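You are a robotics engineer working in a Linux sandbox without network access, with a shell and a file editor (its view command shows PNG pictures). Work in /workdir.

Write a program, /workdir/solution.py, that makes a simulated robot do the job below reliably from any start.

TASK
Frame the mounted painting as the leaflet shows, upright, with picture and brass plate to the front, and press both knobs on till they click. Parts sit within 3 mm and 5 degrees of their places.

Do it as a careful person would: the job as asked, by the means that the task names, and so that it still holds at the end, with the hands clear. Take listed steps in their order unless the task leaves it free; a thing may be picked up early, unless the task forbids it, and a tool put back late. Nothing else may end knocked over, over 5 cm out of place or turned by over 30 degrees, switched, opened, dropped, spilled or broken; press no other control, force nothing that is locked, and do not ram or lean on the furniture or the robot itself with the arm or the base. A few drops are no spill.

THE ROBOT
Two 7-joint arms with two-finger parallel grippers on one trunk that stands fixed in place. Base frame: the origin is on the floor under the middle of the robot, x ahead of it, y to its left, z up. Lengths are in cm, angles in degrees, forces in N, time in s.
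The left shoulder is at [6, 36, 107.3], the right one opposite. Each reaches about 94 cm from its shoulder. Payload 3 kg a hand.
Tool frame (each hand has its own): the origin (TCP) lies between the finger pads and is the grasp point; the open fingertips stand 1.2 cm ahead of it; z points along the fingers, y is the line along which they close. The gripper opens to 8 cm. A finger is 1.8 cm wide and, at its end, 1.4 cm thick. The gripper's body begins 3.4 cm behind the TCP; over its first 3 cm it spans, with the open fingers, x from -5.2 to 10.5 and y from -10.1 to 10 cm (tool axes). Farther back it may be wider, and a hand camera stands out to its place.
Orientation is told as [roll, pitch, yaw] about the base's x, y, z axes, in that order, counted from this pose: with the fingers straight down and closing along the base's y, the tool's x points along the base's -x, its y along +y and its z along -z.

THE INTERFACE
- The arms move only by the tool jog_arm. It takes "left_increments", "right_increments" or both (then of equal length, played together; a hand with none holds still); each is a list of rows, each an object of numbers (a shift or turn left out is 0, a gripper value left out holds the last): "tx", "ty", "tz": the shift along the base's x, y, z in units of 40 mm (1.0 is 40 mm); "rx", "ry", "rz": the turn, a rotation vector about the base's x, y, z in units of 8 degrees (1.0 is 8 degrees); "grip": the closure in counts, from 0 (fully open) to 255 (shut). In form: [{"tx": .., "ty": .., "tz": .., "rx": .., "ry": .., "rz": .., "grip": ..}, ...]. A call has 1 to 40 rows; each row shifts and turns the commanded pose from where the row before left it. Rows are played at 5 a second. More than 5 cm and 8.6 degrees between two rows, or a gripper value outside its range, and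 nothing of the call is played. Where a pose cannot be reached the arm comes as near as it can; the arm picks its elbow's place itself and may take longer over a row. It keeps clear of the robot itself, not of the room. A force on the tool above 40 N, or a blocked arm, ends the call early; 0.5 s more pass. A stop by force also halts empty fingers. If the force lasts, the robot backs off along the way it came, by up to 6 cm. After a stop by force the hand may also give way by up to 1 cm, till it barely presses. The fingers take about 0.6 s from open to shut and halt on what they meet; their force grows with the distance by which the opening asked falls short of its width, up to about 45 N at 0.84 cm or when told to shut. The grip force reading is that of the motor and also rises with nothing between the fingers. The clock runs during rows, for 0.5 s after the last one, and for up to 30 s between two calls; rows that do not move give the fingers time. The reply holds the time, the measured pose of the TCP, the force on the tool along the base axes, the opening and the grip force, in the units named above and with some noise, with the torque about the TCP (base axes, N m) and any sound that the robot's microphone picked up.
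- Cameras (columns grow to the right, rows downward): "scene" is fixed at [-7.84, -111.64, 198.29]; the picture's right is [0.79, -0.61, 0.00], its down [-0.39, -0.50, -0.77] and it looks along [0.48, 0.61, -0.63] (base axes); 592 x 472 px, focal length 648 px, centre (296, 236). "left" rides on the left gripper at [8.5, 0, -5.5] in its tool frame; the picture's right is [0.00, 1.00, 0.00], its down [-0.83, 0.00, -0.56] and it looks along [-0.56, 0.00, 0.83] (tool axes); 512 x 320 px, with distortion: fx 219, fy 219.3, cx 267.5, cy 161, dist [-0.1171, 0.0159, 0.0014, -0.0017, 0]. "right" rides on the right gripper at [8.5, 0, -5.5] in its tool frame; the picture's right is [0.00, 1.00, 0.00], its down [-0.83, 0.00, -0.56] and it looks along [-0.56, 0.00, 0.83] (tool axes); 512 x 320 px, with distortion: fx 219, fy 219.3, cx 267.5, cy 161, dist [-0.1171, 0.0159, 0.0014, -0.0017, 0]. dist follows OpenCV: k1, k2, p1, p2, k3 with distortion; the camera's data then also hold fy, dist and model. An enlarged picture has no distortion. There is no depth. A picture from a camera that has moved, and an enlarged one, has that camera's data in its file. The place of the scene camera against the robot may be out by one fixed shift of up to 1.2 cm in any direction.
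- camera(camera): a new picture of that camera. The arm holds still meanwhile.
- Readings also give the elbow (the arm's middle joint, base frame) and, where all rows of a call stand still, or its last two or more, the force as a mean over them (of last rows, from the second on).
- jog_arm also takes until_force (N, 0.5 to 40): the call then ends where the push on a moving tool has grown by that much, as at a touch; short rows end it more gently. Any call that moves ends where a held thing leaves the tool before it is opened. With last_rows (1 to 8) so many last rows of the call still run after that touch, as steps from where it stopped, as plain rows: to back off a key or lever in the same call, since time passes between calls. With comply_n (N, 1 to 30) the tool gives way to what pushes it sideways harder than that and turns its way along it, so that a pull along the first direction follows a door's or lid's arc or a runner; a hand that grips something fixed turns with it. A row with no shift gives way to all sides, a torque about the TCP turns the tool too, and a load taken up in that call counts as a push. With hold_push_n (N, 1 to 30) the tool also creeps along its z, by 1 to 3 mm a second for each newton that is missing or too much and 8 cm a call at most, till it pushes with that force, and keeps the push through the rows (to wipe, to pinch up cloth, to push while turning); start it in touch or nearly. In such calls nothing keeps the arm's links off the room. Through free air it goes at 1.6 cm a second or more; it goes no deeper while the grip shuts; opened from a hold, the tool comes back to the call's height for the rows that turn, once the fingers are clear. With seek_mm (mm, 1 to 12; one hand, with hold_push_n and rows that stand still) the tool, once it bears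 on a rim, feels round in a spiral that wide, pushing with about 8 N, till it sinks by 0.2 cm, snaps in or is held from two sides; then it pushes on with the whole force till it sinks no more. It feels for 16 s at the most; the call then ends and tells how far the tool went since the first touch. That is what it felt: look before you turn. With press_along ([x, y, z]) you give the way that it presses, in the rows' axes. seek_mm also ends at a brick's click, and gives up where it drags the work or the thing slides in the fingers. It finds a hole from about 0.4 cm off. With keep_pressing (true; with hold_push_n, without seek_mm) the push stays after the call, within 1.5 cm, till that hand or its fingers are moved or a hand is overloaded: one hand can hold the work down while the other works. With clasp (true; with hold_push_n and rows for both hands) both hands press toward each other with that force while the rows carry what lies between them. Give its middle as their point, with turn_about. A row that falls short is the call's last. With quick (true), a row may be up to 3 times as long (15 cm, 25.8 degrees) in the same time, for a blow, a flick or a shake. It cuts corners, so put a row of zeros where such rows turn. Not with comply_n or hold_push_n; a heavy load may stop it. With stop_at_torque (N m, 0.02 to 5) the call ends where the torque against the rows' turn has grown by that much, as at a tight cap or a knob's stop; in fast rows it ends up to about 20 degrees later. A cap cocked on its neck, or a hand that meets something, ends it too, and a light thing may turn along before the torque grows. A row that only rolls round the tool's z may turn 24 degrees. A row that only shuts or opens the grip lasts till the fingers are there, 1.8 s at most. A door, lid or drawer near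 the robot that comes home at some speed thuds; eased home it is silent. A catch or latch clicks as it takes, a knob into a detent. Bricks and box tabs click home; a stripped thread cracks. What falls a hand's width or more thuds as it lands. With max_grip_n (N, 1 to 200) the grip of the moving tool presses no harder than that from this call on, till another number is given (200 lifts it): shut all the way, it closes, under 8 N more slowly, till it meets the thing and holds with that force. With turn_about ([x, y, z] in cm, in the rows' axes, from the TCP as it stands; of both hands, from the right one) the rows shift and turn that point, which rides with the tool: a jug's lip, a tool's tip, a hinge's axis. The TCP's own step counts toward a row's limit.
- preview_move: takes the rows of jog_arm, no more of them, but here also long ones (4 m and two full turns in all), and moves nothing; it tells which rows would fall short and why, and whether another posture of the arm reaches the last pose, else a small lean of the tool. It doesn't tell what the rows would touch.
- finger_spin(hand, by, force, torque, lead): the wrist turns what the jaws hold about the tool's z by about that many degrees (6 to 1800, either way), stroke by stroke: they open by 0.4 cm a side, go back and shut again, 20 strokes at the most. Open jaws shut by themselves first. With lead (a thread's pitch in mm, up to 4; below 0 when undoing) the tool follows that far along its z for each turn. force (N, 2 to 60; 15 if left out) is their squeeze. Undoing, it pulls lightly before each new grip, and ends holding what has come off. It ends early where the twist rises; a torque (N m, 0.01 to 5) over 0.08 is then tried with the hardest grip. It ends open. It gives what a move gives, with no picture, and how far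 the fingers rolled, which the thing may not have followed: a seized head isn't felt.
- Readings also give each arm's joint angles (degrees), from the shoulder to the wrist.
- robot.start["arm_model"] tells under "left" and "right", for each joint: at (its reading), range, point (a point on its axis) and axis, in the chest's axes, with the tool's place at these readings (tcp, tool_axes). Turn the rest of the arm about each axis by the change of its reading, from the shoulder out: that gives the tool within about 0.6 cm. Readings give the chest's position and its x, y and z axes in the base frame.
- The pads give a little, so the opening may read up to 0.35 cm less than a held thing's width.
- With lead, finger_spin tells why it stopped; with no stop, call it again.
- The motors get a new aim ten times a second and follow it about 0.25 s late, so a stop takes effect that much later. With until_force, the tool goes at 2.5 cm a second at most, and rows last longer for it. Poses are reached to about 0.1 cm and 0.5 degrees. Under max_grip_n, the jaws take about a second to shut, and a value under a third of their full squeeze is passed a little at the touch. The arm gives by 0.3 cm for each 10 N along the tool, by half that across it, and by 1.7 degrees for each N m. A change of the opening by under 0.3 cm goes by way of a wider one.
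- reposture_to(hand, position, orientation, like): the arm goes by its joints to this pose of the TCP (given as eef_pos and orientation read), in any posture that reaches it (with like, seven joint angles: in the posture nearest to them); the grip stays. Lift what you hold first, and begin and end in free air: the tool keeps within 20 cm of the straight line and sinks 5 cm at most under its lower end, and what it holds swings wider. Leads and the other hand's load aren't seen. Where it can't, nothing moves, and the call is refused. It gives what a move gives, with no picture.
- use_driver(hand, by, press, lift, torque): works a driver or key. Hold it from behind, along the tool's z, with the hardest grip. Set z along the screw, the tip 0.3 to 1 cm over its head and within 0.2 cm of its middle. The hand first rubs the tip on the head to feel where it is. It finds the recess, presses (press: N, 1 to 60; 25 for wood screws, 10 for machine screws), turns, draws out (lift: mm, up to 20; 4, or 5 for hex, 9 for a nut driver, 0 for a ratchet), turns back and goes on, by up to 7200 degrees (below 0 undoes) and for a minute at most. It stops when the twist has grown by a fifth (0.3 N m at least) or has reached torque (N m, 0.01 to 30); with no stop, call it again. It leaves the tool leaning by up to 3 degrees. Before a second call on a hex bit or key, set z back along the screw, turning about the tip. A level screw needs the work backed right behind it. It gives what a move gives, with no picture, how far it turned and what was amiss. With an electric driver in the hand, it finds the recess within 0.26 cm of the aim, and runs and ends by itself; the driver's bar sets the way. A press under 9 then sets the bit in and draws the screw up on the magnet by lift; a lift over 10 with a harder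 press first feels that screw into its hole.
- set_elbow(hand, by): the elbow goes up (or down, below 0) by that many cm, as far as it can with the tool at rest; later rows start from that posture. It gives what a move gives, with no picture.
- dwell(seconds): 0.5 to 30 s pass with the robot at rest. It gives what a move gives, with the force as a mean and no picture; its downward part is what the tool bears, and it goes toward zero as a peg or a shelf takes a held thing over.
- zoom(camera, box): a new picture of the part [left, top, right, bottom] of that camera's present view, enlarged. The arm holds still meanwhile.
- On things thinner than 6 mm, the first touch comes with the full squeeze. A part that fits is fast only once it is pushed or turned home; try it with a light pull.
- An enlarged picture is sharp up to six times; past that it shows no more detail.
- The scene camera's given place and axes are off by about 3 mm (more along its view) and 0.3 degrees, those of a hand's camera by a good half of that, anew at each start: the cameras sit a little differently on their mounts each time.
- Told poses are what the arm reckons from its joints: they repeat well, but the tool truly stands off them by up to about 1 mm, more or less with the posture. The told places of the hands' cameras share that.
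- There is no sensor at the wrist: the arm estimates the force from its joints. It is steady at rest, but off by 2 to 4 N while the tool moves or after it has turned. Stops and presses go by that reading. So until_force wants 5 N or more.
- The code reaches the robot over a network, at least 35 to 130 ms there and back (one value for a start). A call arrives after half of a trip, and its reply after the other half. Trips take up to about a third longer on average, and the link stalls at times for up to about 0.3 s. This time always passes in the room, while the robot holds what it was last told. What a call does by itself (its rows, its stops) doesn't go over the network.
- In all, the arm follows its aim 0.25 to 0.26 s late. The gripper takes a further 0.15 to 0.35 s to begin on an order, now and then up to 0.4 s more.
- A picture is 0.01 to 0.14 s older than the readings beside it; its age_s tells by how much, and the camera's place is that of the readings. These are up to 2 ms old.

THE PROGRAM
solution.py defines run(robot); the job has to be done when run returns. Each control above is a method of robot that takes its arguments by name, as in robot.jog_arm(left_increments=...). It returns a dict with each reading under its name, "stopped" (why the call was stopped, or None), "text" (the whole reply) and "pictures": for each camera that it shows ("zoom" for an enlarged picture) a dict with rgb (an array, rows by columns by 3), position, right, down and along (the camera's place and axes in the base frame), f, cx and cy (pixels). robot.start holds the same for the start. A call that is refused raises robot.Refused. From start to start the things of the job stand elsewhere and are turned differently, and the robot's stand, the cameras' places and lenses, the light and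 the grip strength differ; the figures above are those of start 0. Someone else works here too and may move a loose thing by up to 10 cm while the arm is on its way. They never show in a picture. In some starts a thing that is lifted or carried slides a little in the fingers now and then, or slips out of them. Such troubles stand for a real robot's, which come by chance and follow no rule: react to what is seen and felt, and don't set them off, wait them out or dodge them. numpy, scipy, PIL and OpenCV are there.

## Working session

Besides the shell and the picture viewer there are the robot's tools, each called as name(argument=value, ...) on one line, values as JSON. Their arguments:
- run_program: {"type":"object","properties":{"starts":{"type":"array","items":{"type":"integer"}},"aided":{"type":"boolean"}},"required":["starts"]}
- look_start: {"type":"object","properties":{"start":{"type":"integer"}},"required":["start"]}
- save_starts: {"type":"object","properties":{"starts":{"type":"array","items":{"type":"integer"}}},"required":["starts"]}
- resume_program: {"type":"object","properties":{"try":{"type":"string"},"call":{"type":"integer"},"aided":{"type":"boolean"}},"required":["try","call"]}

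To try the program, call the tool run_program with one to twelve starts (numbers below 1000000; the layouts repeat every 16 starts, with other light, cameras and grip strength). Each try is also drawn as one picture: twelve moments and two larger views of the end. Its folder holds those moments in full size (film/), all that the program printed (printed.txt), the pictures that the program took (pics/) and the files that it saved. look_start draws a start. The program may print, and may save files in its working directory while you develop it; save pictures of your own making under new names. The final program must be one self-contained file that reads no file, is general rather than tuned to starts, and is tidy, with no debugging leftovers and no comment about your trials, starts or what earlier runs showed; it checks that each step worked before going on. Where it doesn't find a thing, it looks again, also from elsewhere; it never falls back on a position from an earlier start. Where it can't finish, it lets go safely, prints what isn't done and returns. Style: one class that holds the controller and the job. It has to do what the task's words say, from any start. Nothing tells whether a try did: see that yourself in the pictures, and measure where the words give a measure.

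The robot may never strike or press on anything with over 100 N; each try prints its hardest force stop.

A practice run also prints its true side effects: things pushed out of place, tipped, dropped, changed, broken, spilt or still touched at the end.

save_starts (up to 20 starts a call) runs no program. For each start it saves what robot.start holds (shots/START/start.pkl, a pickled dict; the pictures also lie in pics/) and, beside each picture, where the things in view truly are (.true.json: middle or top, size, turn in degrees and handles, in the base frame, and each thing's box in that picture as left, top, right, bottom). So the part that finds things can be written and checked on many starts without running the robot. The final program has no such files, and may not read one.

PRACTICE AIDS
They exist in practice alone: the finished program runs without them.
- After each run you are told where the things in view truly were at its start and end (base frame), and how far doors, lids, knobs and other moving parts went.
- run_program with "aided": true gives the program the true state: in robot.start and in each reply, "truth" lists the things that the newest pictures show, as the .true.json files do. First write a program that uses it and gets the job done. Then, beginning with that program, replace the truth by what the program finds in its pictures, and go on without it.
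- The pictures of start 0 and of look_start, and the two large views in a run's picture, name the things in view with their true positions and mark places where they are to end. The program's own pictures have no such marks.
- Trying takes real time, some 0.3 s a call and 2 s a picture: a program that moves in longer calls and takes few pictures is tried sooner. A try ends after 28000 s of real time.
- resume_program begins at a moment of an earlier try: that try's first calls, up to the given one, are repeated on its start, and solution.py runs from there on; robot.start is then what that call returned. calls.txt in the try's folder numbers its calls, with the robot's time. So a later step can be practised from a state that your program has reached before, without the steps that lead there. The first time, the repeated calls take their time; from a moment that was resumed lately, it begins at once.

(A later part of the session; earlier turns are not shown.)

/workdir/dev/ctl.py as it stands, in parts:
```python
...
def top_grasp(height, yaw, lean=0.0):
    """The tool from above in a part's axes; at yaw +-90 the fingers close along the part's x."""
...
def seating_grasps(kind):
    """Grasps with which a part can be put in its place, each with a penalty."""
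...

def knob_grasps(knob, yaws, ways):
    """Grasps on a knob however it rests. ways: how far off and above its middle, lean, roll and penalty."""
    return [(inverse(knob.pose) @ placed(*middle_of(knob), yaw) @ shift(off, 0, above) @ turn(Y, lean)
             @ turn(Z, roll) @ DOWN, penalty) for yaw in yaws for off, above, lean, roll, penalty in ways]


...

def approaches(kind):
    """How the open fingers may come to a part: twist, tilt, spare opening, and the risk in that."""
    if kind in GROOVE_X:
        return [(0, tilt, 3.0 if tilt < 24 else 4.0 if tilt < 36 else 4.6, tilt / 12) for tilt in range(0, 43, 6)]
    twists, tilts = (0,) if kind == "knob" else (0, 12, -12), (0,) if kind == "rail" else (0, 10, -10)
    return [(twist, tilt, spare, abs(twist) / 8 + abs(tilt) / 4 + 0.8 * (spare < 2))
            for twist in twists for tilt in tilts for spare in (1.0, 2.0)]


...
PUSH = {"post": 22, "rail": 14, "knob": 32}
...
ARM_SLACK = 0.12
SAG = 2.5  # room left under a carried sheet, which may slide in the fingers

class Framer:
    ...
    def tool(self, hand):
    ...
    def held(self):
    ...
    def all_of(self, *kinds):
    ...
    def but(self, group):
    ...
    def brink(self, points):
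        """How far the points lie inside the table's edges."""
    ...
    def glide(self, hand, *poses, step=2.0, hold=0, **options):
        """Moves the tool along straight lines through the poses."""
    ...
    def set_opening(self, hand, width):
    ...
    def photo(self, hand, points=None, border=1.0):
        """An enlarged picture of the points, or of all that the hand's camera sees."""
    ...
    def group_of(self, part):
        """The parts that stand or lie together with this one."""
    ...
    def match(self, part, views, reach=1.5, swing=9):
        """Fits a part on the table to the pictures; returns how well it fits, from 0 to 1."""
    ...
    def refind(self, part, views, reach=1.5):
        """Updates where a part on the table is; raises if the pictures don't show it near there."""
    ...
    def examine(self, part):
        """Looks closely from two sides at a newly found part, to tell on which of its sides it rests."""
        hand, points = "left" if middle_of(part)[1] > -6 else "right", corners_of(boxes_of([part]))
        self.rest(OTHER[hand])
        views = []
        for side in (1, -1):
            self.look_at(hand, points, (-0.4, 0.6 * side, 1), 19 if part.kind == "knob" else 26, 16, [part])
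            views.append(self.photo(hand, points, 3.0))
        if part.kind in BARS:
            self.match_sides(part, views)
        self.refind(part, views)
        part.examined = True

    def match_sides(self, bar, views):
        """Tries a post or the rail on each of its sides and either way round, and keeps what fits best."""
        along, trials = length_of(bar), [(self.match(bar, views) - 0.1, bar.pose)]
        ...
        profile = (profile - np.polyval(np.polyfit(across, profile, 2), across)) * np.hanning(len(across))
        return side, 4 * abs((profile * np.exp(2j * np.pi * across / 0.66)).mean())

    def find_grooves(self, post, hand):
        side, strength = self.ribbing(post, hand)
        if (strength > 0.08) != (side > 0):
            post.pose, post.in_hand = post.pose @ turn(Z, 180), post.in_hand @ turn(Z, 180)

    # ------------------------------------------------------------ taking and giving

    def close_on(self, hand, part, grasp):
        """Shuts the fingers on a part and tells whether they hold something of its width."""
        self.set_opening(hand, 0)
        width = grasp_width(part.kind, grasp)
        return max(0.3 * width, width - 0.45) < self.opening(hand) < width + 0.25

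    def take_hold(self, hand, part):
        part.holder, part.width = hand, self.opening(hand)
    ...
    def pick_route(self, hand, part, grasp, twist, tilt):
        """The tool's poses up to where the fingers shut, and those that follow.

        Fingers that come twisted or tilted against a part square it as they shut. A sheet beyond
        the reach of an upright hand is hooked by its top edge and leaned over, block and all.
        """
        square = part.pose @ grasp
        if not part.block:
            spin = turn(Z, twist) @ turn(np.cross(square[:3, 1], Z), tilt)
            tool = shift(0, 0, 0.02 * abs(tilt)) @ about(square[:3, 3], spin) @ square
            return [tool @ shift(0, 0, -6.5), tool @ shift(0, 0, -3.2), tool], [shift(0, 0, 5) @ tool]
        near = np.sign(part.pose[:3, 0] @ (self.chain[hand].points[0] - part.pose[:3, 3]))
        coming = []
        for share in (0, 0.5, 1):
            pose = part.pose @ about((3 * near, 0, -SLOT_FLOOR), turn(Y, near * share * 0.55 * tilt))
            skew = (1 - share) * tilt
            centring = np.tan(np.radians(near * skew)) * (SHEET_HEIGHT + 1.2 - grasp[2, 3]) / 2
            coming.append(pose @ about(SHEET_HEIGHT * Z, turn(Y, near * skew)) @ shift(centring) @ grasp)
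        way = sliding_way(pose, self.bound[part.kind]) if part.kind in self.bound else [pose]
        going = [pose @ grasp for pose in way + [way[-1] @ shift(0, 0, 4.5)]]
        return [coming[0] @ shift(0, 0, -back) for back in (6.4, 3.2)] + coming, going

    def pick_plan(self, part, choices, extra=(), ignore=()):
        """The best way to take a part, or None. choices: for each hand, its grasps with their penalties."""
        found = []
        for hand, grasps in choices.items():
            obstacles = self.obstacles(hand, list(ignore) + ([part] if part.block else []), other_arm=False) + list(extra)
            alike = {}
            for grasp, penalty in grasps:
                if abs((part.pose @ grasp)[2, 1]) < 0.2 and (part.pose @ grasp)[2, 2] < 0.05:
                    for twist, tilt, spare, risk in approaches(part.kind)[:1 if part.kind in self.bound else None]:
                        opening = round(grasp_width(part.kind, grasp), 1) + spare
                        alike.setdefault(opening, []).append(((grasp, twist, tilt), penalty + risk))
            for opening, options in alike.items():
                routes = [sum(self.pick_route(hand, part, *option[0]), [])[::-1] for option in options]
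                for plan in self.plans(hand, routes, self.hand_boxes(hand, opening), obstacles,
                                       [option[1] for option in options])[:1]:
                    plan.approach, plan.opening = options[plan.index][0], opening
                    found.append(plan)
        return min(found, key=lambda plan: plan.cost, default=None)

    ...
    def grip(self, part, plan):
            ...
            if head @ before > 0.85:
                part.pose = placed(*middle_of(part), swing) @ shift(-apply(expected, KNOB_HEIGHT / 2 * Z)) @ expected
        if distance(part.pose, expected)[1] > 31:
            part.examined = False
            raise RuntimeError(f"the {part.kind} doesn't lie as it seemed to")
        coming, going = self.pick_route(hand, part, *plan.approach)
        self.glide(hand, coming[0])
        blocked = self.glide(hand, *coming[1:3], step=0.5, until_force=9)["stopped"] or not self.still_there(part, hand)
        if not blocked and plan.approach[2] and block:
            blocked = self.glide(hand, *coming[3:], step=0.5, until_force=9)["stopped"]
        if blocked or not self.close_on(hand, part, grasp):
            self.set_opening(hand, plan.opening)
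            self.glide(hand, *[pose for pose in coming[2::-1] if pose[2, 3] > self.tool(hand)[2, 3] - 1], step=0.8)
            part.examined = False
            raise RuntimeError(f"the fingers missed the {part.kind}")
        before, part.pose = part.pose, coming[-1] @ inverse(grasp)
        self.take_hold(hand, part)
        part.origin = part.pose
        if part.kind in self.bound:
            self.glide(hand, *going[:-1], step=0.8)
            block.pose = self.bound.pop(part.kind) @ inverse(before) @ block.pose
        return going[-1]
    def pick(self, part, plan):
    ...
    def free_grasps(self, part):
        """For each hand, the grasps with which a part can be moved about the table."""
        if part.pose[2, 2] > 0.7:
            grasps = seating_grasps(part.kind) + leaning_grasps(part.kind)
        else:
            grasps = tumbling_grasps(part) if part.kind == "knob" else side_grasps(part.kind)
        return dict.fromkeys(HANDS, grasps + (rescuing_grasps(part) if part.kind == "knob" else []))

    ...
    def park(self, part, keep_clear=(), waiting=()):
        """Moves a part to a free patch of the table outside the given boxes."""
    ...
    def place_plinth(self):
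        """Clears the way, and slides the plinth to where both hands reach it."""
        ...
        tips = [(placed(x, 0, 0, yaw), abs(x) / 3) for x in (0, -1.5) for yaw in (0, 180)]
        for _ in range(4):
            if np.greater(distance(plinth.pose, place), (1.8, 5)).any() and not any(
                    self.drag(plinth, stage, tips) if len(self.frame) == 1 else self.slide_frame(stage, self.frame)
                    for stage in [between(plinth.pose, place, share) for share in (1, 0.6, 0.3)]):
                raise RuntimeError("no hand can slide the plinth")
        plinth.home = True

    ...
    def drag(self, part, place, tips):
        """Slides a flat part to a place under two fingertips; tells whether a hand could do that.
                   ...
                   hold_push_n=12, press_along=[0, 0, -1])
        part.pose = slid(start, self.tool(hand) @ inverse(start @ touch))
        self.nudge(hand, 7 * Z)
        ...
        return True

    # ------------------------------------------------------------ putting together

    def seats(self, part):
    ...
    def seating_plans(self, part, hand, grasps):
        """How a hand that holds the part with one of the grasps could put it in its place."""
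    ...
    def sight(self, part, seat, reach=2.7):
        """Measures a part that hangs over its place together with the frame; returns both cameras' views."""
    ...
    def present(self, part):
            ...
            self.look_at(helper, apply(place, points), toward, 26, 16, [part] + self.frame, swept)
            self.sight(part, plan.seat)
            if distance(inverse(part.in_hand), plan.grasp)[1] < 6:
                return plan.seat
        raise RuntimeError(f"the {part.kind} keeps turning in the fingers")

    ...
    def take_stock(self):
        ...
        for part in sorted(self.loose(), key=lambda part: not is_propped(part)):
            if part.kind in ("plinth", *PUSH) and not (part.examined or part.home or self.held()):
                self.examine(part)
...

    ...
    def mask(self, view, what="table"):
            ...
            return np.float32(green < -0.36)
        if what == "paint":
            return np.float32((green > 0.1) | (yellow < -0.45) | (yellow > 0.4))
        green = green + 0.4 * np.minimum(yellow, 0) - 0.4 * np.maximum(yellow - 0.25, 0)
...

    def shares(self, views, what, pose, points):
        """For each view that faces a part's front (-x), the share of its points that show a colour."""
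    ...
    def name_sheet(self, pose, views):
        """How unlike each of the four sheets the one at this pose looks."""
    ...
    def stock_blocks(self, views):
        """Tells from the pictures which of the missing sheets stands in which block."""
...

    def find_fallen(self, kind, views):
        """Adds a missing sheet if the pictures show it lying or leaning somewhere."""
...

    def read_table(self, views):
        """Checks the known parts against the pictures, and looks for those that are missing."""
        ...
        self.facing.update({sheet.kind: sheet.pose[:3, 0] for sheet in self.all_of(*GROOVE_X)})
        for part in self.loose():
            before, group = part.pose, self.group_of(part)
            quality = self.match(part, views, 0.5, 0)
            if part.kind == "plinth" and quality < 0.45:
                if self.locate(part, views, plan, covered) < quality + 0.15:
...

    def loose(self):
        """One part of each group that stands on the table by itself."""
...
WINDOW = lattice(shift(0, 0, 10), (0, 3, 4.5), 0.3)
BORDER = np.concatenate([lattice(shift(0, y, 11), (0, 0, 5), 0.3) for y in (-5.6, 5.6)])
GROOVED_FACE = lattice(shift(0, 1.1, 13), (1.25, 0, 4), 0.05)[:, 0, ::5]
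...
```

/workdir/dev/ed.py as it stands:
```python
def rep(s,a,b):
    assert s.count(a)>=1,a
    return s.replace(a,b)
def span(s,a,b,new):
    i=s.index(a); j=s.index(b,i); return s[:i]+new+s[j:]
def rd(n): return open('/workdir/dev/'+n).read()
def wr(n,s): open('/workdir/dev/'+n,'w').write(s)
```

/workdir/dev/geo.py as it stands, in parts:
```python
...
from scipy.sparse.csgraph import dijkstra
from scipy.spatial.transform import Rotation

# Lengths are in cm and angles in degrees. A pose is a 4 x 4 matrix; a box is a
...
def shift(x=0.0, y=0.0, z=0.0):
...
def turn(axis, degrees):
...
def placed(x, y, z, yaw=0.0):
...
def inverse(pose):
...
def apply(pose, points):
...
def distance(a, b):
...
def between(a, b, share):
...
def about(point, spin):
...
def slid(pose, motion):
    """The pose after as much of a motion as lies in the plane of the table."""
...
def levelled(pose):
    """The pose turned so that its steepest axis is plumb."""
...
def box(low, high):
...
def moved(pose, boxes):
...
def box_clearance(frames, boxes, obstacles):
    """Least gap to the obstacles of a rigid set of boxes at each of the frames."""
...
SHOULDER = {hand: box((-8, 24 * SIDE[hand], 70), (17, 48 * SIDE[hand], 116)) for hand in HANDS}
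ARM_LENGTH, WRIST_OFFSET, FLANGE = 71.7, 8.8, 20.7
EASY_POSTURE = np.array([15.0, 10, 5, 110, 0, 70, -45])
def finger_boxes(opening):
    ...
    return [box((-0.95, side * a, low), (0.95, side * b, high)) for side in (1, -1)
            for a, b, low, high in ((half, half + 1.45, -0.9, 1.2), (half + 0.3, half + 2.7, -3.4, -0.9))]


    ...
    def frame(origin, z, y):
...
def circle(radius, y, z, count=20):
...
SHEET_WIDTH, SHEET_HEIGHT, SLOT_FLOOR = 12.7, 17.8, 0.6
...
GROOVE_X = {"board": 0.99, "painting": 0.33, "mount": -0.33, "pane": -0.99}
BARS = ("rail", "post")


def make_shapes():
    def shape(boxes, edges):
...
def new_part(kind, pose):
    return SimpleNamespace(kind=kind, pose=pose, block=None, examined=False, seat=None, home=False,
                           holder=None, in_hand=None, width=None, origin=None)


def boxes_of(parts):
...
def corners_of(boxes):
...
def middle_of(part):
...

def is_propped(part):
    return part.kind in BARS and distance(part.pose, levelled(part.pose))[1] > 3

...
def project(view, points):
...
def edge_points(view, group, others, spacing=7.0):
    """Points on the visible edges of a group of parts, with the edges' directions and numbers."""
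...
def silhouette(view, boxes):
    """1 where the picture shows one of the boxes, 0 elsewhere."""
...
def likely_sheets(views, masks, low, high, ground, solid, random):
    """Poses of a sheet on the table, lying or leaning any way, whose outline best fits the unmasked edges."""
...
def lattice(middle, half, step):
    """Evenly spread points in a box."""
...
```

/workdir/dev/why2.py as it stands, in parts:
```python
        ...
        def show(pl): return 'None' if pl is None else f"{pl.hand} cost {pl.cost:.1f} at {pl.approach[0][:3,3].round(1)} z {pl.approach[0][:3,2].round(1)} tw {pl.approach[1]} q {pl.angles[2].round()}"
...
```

```bash
cd /workdir/dev; export OMP_NUM_THREADS=1 OPENBLAS_NUM_THREADS=1; python3 - <<'E'
from ed import *
s=rd('geo.py')
s=rep(s,"from scipy.spatial.transform import Rotation\n","from scipy.spatial import KDTree\nfrom scipy.spatial.transform import Rotation\n")
s=rep(s,"holder=None, in_hand=None, width=None, origin=None)","holder=None, in_hand=None, width=None, origin=None, fell=False)")
s=rep(s,'''def is_propped(part):''','''def is_fallen_sheet(part):
    return part.kind in GROOVE_X and not (part.block or part.holder) and part.seat is None


def is_propped(part):''')
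s=rep(s,'''BARS = ("rail", "post")
''','''BARS = ("rail", "post")
SHEET_MIDDLE = shift(0, 0, SHEET_HEIGHT / 2)
SHEET_FLIPS = [np.eye(4)] + [about(SHEET_HEIGHT / 2 * Z, turn(axis, 180)) for axis in (X, Y, Z)]
''')
wr('geo.py',s)

s=rd('ctl.py')
s=rep(s,'''def knob_grasps(knob, yaws, ways):''','''def edge_grasps():
    """Grasps square on any of a sheet's four edges, the fingertips reaching LIP over it."""
    sides = [(0, SHEET_HEIGHT, SHEET_WIDTH), (90, SHEET_WIDTH, SHEET_HEIGHT)]
    return [(SHEET_MIDDLE @ turn(X, side + end) @ shift(0, along, 0) @ top_grasp(across / 2 + FINGERTIP - LIP, yaw),
             abs(along) / 4 + side / 90) for side, across, length in sides for end in (0, 180)
            for along in np.linspace(1.2 - length / 2, length / 2 - 1.2, 9) for yaw in (90, -90)]


def scooping_route(pose, grasp, skew):
    """The tool's poses that come askew to a fallen sheet's edge, one finger under it, and raise it about the far edge."""
    square = pose @ grasp
    far = apply(square, (0, 0, 2 * (inverse(grasp) @ SHEET_MIDDLE)[2, 3] - FINGERTIP + LIP))
    skew *= 1 if square[2, 1] > 0 else -1
    way = [about(far, turn(square[:3, 0], share * skew)) @ square @ shift(0, 0, FINGERTIP - LIP / 2) @ turn(X, (1 - share) * skew)
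           @ shift(0, 0, LIP / 2 * np.cos(np.radians((1 - share) * skew)) - FINGERTIP) for share in np.linspace(0, 1, 4)]
    return [way[0] @ shift(0, 0, -back) for back in (6.5, 3.2)] + way, [shift(0, 0, 4) @ way[-1]]


def knob_grasps(knob, yaws, ways):''')
s=rep(s,'''def approaches(kind):
    """How the open fingers may come to a part: twist, tilt, spare opening, and the risk in that."""
    if kind in GROOVE_X:
''','''def approaches(part):
    """How the open fingers may come to a part: twist, tilt, spare opening, and the risk in that."""
    kind = part.kind
    if is_fallen_sheet(part):
        return [(0, skew, 2.8, (skew / 30) ** 2) for skew in (0, 20, 35, 43, 50, 56)]
    if kind in GROOVE_X:
''')
s=rep(s,'''SAG = 2.5''','''LIP = 2.1
SAG = 2.5''')
s=rep(s,'''        square = part.pose @ grasp
        if not part.block:
''','''        square = part.pose @ grasp
        if is_fallen_sheet(part):
            return scooping_route(part.pose, grasp, tilt)
        if not part.block:
''')
s=rep(s,'''list(ignore) + ([part] if part.block else []), other_arm=False)''','''list(ignore) + [part] * (part.kind in GROOVE_X), other_arm=False)''')
s=rep(s,'''                if abs((part.pose @ grasp)[2, 1]) < 0.2 and (part.pose @ grasp)[2, 2] < 0.05:
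                    for twist, tilt, spare, risk in approaches(part.kind)[''','''                tool = part.pose @ grasp
                if tool[2, 2] < 0.05 and (abs(tool[2, 1]) < 0.2 or is_fallen_sheet(part)):
                    for twist, tilt, spare, risk in approaches(part)[''')
s=rep(s,'''        if not blocked and plan.approach[2] and block:
            blocked = self.glide(hand, *coming[3:], step=0.5, until_force=9)["stopped"]
''','''        if not blocked and plan.approach[2] and block:
            blocked = self.glide(hand, *coming[3:], step=0.5, until_force=9)["stopped"]
        elif not blocked and is_fallen_sheet(part):
            self.set_opening(hand, 0)
            blocked = self.glide(hand, *coming[3:], step=0.5)["stopped"]
''')
s=rep(s,'''        if part.pose[2, 2] > 0.7:
            grasps = seating_grasps(part.kind) + leaning''','''        if is_fallen_sheet(part):
            grasps = edge_grasps()
        elif part.pose[2, 2] > 0.7:
            grasps = seating_grasps(part.kind) + leaning''')
s=rep(s,"part.pose = slid(start, self.tool(hand) @ inverse(start @ touch))","part.pose = slid(place, self.tool(hand) @ inverse(place @ touch))")
s=rep(s,'''    # ------------------------------------------------------------ putting together
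''','''    def retrieve(self, sheet):
        """Picks up a fallen sheet by an edge. One that offers none is first dragged till it juts out over the table."""
        plan = self.pick_plan(sheet, self.free_grasps(sheet))
        if not plan:
            return self.drag_outward(sheet)
        self.pick(sheet, plan)
        for flip in SHEET_FLIPS if sheet.kind != "painting" else ():
            if self.seating_plans(sheet, plan.hand, [(inverse(sheet.in_hand @ flip), 0.0)]):
                sheet.pose, sheet.in_hand = sheet.pose @ flip, sheet.in_hand @ flip
                break

    def way_outward(self, flat, outline, fixed, small):
        """Poses that lead a flat sheet round the fixed boxes, and if it can round the small ones, to the table's edge."""
        (front, _), (_, left), start = self.table_low[:2], self.table_high[:2], (flat @ SHEET_MIDDLE)[:2, 3]
        spots = np.array(list(itertools.product(np.arange(front + 3.5, 98, 2), np.arange(left - 3.5, -72, -2), range(-90, 91, 15))))
        poses = np.array([placed(x, y, 0, yaw) for x, y, yaw in spots]) @ shift(*-start) @ flat
        room, spare = (box_clearance(poses, outline, boxes) for boxes in (fixed, small))
        toll = 1 + 3 * np.maximum(1.5 - room, 0) + 60 * np.maximum(-room, 0) + 2 * (spare < 0.5) + np.maximum(spots[:, 0] - 82, 0) / 3
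        tree = KDTree(spots / (2, 2, 15))
        steps = csr_array(tree.sparse_distance_matrix(tree, 1.8)).multiply(toll[:, None])
        ends = np.nonzero((self.brink(spots) < 3.6) & (room > 1))[0]
        onward = dijkstra(steps, indices=ends, min_only=True, return_predecessors=True)[1]
        way = [tree.query(np.r_[start / 2, 0])[1]]
        while onward[way[-1]] >= 0:
            way.append(onward[way[-1]])
        return poses[way]

    def drag_outward(self, sheet):
        """Drags a lying sheet one straight leg further toward the table's edge."""
        face = SHEET_MIDDLE @ turn(Y, 90 * np.sign(sheet.pose[2, 0]))
        flat = shift(*middle_of(sheet)[:2], self.table_high[2] + 0.1) @ levelled(shift(-middle_of(sheet)) @ sheet.pose @ face) @ inverse(face)
        outline = [box((-9, -SHEET_WIDTH / 2, 0), (9, SHEET_WIDTH / 2, SHEET_HEIGHT))]
        small = [part for part in self.loose() if part.kind in PUSH and box_clearance([flat], outline, boxes_of([part]))[0] > 0]
        fixed = boxes_of(self.but(small + [sheet])) + self.unknown
        borders = [face @ placed(x, y, 0.1, yaw + 90 * bool(y)) for yaw in (0, 180)
                   for x, y in [(7.7, 0), (-7.7, 0), *itertools.product((-3, 0, 3), (5.3, -5.3))]]
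        heights = [(sheet.pose @ tip)[2, 3] - self.table_high[2] for tip in borders]
        for place in self.way_outward(flat, outline, fixed, boxes_of(small))[:0:-1] if abs(sheet.pose[2, 0]) > 0.8 else ():
            leg = [between(flat @ SHEET_MIDDLE, place @ SHEET_MIDDLE, share) @ inverse(SHEET_MIDDLE) for share in np.linspace(0, 1, 16)]
            room = box_clearance(leg, outline, fixed)
            tips = [(tip, 3 * height) for tip, height in zip(borders, heights)
                    if height < min(heights) + 1 and self.brink(apply(place @ tip, [5 * Y, -5 * Y])).min() > 0]
            if room[-1] > 0 and (room > np.minimum(np.maximum.accumulate(room), 0.7) - 0.5).all():
                for part in small:
                    if box_clearance(leg, outline, boxes_of([part])).min() < 0.5:
                        self.park(part, [b for pose in leg for b in moved(pose, outline)])
                if self.drag(sheet, place, tips):
                    return
        raise RuntimeError(f"no hand can get at the {sheet.kind}")

    # ------------------------------------------------------------ putting together
''')
s=rep(s,'''        for _ in range(4):
            if part.holder is None:
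                passing =''','''        for _ in range(4):
            if is_fallen_sheet(part):
                self.retrieve(part)
            elif part.holder is None:
                passing =''')
s=rep(s,'''            self.sight(part, plan.seat)
            if distance(''','''            self.sight(part, plan.seat)
            if part.kind == "painting" and part.fell:
                self.find_picture(part, [self.photo(helper, corners_of(boxes_of([part])))])
            if distance(''')
s=rep(s,'''    # ------------------------------------------------------------ taking and giving
''','''    def find_picture(self, painting, views):
        """Tells the painting's front, and which way is up, by where the bouquet's leaves show."""
        flip = max(SHEET_FLIPS, key=lambda flip: max(self.shares(views, "leaves", painting.pose @ flip, LEAVES), default=0.03))
        painting.pose = painting.pose @ flip
        if painting.holder:
            painting.in_hand = painting.in_hand @ flip

    # ------------------------------------------------------------ taking and giving
''')
s=rep(s,'''        self.refind(part, views)
        part.examined = True
''','''        self.refind(part, views)
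        if part.kind == "painting":
            self.find_picture(part, views)
        part.examined = True
''')
s=rep(s,'''            if part.kind in ("plinth", *PUSH) and not (part.examined''','''            if (part.kind in ("plinth", *PUSH) or is_fallen_sheet(part)) and not (part.examined''')
s=rep(s,'''        if what == "paint":
''','''        if what == "leaves":
            return np.float32(green > 0.1)
        if what == "paint":
''')
s=rep(s,'''BORDER = np''','''LEAVES = lattice(shift(0, 0, 5.5), (0, 2.5, 1.8), 0.2)
BORDER = np''')
s=span(s,'''    def find_fallen(self, kind, views):''','''    def read_table''','''    def find_fallen(self, kinds, views):
        """Adds one of the missing sheets if the pictures show it lying on the table or leaning at the frame."""
        sheet, middle = new_part("pane", np.eye(4)), middle_of(self.plinth)
        table = [box(self.table_low + 2, self.table_high - (2, 2, 0.4))]
        for low, high, masked in ((self.table_low, (105, self.table_high[1]), self.parts),
                                  (middle - 12, middle + 12, self.but(self.frame))):
            masks = [silhouette(view, table) * (1 - silhouette(view, boxes_of(masked) + view.robot)) for view in views]
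            for view, mask in zip(views, masks):
                for pixel in project(view, edge_points(view, self.frame, [], 2.0)[0]):
                    cv2.circle(mask, pixel.round().astype(int).tolist(), 3, 0, -1)
            trials = []
            for pose in likely_sheets(views, masks, low, high, self.table_high[2], boxes_of(self.frame), self.random):
                sheet.pose, sheet.kind = pose, min(kinds, key=self.name_sheet(pose, views).get)
                trials.append((self.match(sheet, views, 0.25, 1.5), sheet.pose, sheet.kind))
            quality, sheet.pose, sheet.kind = max(trials, key=lambda trial: trial[0])
            if quality > 0.7:
                sheet.fell = True
                self.parts.append(sheet)
                self.bound.pop(sheet.kind, None)
                return

''')
s=rep(s,'''        for part in self.loose():
            before, group = part.pose, self.group_of(part)
            quality = self.match(part, views, 0.5, 0)
''','''        if self.facing and self.all_of("plinth") and not self.held():
            self.stock_blocks(views)
            lost = [kind for kind in self.facing if not self.all_of(kind)]
            if lost:
                self.find_fallen(lost, views)
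        for part in self.loose():
            before, group = part.pose, self.group_of(part)
            quality = self.match(part, views, 0.5, 0)
''')
wr('ctl.py',s)
s=rd('geo.py')
s=rep(s,"ARM_LENGTH, WRIST_OFFSET, FLANGE = 71.7, 8.8, 20.7","ARM_LENGTH, WRIST_OFFSET, FLANGE, FINGERTIP = 71.7, 8.8, 20.7, 1.2")
s=rep(s,"(half, half + 1.45, -0.9, 1.2)","(half, half + 1.45, -0.9, FINGERTIP)")
wr('geo.py',s)
E
grep -n "approaches(" *.py | grep -v "_v[0-9]" | cut -c1-120; cat fake.py | head -90
```

```text
ctl.py:97:def approaches(part):
ctl.py:763:                    for twist, tilt, spare, risk in approaches(part)[:1 if part.kind in self.bound else None]
why.py:8:        for tw,ti,spare,risk in approaches(part.kind):
import sys,pickle,json,time,traceback,importlib.util,warnings
warnings.filterwarnings('ignore')
import numpy as np
np.set_printoptions(precision=2, suppress=True, linewidth=200)
src=open('/workdir/dev/geo.py').read()+open('/workdir/dev/ctl.py').read()
import os
if not os.path.exists('/tmp/sol_fake.py') or open('/tmp/sol_fake.py').read()!=src: open('/tmp/sol_fake.py','w').write(src)
sys.path.insert(0,'/tmp')
from sol_fake import *
import sol_fake as S
TN={'frame plinth':'plinth','grooved post':'post','clear pane':'pane','window mount':'mount','mounted painting':'painting','backing board':'board','top rail':'rail','brass knob':'knob','slotted block':'block','framing leaflet':'leaflet'}
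def truth(k):
    T={}
    for c in('scene','left','right'):
        d=json.load(open(f'/workdir/shots/{k}/pics/000_{c}.true.json'))
        for t in (d if isinstance(d,list) else d['things']):
            T[(TN.get(t['name']),)+tuple(t['centre'])]=t
    return T
def part_of(kind,c,yaw):
    P=placed(*c,yaw+90)
    P=P@{'plinth':shift(0,0,1.2),'post':turn(Y,90)@turn(Z,180)@shift(0,0,-9.2),'rail':shift(0,0,-.7),'knob':shift(0,0,-1.1),'block':shift(0,0,-1.3),'leaflet':shift(-7,0,-13.3)@turn(Y,25)}.get(kind,shift(0,0,-8.9))
    return new_part(kind,P)
class Refused(Exception): pass
class FakeRobot:
    Refused=Refused
    def __init__(s,k):
        s.start=pickle.load(open(f'/workdir/shots/{k}/start.pkl','rb'))
        s.chain={h:arm_chain(s.start,h) for h in HANDS}
        s.q={h:np.array(s.start[h+'_joint angles']) for h in HANDS}; s.w={h:8.0 for h in HANDS}; s.n=0; s.next_width=0
    def tool(s,h): return forward(s.chain[h],s.q[h])[0,6]@s.chain[h].tool
    def reply(s,stopped=None):
        s.n+=1
        r={'stopped':stopped,'text':'','time':s.n}
        for h in HANDS:
            T=s.tool(h); r[h+'_eef_pos']=T[:3,3].tolist(); r[h+'_orientation']=Rotation.from_matrix((T@inverse(DOWN))[:3,:3]).as_euler('xyz',degrees=True).tolist()
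            r[h+'_joint angles']=s.q[h].tolist(); r[h+'_grip_width']=s.w[h]; r[h+'_force']=[0,0,0]; r[h+'_ft_torque']=[0,0,0]
        return r
    def reposture_to(s,hand,position,orientation,like):
        s.q[hand]=np.array(like); return s.reply()
    def dwell(s,seconds): return s.reply()
    def jog_arm(s,**a):
        for h in HANDS:
            if h+'_increments' not in a: continue
            T=s.tool(h); rows=a[h+'_increments']
            for i,r in enumerate(rows):
                p=T[:3,3]+4*np.array([r.get(k,0) for k in('tx','ty','tz')])
                T=turn(np.array([r.get(k,0) for k in('rx','ry','rz')]),8)@T; T[:3,3]=p
                if 'grip' in r: s.w[h]=max(8*(1-r['grip']/255),s.next_width if r['grip']==255 else 0)
                if i%3==2 or i==len(rows)-1:
                    q,ok=solve_postures(s.chain[h],T[None],[s.q[h]],6,0.0); s.q[h]=q[0]
            if distance(s.tool(h),T)[0]>0.5: print('   !! jog short',h,distance(s.tool(h),T),s.q[h])
        return s.reply('touch' if a.get('until_force')==6 and len(rows)==8 else None)
class FakeFramer(Framer):
    def photo(s,*a,**k): s.pics=getattr(s,'pics',0)+1; return None
    def measure(s,views,bodies,*a,**k): return [(1.0,100)]*len(bodies)
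    def refind(s,*a,**k): pass
    def still_there(s,*a): return True
    def calibrate(s,*a): pass
    def clutter(s,*a): return []
    def shares(s,*a): return [1]
    def check_seat(s,p,h): s.clicked=True; return 1.0,0.0
    def find_grooves(s,p,h):
        if not hasattr(p,'fl'): p.fl=1; p.pose,p.in_hand=p.pose@turn(Z,180),p.in_hand@turn(Z,180)
    def inspect_load(s,*a,**k): return True
    def best_fit(s,*a,**k): return 1.0
    def close_on(s,hand,part,grasp):
        s.robot.next_width=grasp_width(part.kind,grasp); return Framer.close_on(s,hand,part,grasp)
    def take_hold(s,hand,part):
        Framer.take_hold(s,hand,part); g=inverse(part.in_hand)
        if s.verbose: print('  hold',hand,part.kind,'at',g[:3,3],'z',g[:3,2],'tool',s.tool(hand)[:3,3],s.tool(hand)[:3,2],'q',s.angles(hand).round(),'cpu',round(time.process_time(),1))
    def slide_aside(s,p,k):
        a=p.pose; Framer.slide_aside(s,p,k); s.notes.append(f'slide {p.kind} {difference(a,p.pose)[0][:2].round()} {difference(a,p.pose)[1][2]:.0f}')
    def match(s,p,*a): return 1-distance(p.pose,s.was)[1]
    def examine(s,p): s.was=p.pose; Framer.examine(s,p); p.pose=s.was
    def park(s,p,*k):
        Framer.park(s,p,*k); s.notes.append(f'park {p.kind} {middle_of(p)[:2].round()}')
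    def pick(s,p,plan):
        Framer.pick(s,p,plan)
        if any(plan.approach[1:]): s.notes.append(f'{p.kind} {plan.hand[0]} {plan.approach[1:]} y{plan.approach[0][1,3]:.0f} c{plan.cost:.1f}')
    def report(s,e): raise e
    def travel(s,hand,goal):
        s.track=[]; s.rrt=False; t=time.process_time(); Framer.travel(s,hand,goal); p=s.load(hand)
        if p and s.track:
            T=np.array(s.track); top=T[T[:,2].argmax()]; who=traceback.extract_stack()[-2].name
            h=T[:,2]-75; r=(h/20+((2+0.4*h)/np.maximum(s.brink(T),1))**2).mean(); s.risk[who[:4]]=round(s.risk.get(who[:4],0)+r*(p.kind not in GROOVE_X),1)
            s.carries.append(f'{p.kind[:4]}/{who[:4]} z{top[2]-75:.0f} x{T[T[:,2]>top[2]-6,0].min()-54.3:.0f}'+f' n{len(T)//12}'+(' RRT' if s.rrt else '')+(f' t{time.process_time()-t:.1f}' if time.process_time()-t>1.5 else ''))
    def low_path(s,*a):
        r=Framer.low_path(s,*a); s.rrt=not r; return r
    def swing(s,hand,a,b):
        p=s.load(hand)
```

```bash
cd /workdir/dev; ls; wc -l geo.py ctl.py dbg.py; cat build.sh; python3 -m py_compile geo.py ctl.py && echo ok
```

```text
all.sh
base0.py
build.sh
ctl.py
ctl_v1.py
ctl_v10.py
ctl_v11.py
ctl_v2.py
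ctl_v3.py
ctl_v4.py
ctl_v5.py
ctl_v6.py
ctl_v7.py
ctl_v8.py
ctl_v9.py
dbg.py
dbg_v5.py
dbg_v6.py
e1.py
e2.py
e3.py
e4.py
e_survey.py
ed.py
ex.py
fake.py
fg.py
film.py
first.py
fl.py
geo.py
geo_v10.py
geo_v11.py
geo_v2.py
geo_v3.py
geo_v4.py
geo_v5.py
geo_v6.py
geo_v7.py
geo_v8.py
geo_v9.py
grv.py
k.py
k10.py
k11.py
k12.py
k13.py
k14.py
k15.py
k16.py
k17.py
k18.py
k19.py
k2.py
k3.py
k4.py
k5.py
k6.py
k7.py
k8.py
k9.py
lay0.pkl
lay1.pkl
lay10.pkl
lay11.pkl
lay12.pkl
lay13.pkl
lay14.pkl
lay15.pkl
lay2.pkl
lay3.pkl
lay4.pkl
lay5.pkl
lay6.pkl
lay7.pkl
lay8.pkl
lay9.pkl
lg
mf.py
mkres.py
ov.py
p1.py
res.py
see1.py
see2.py
sol_debug_v9.py
sv.py
t1.py
tl.py
tl2.py
why.py
why2.py
   680 geo.py
  1827 ctl.py
   138 dbg.py
  2645 total
cd /workdir/dev; cat geo.py ctl.py "$@" > ../solution.py; python3 -m py_compile ../solution.py
ok
```

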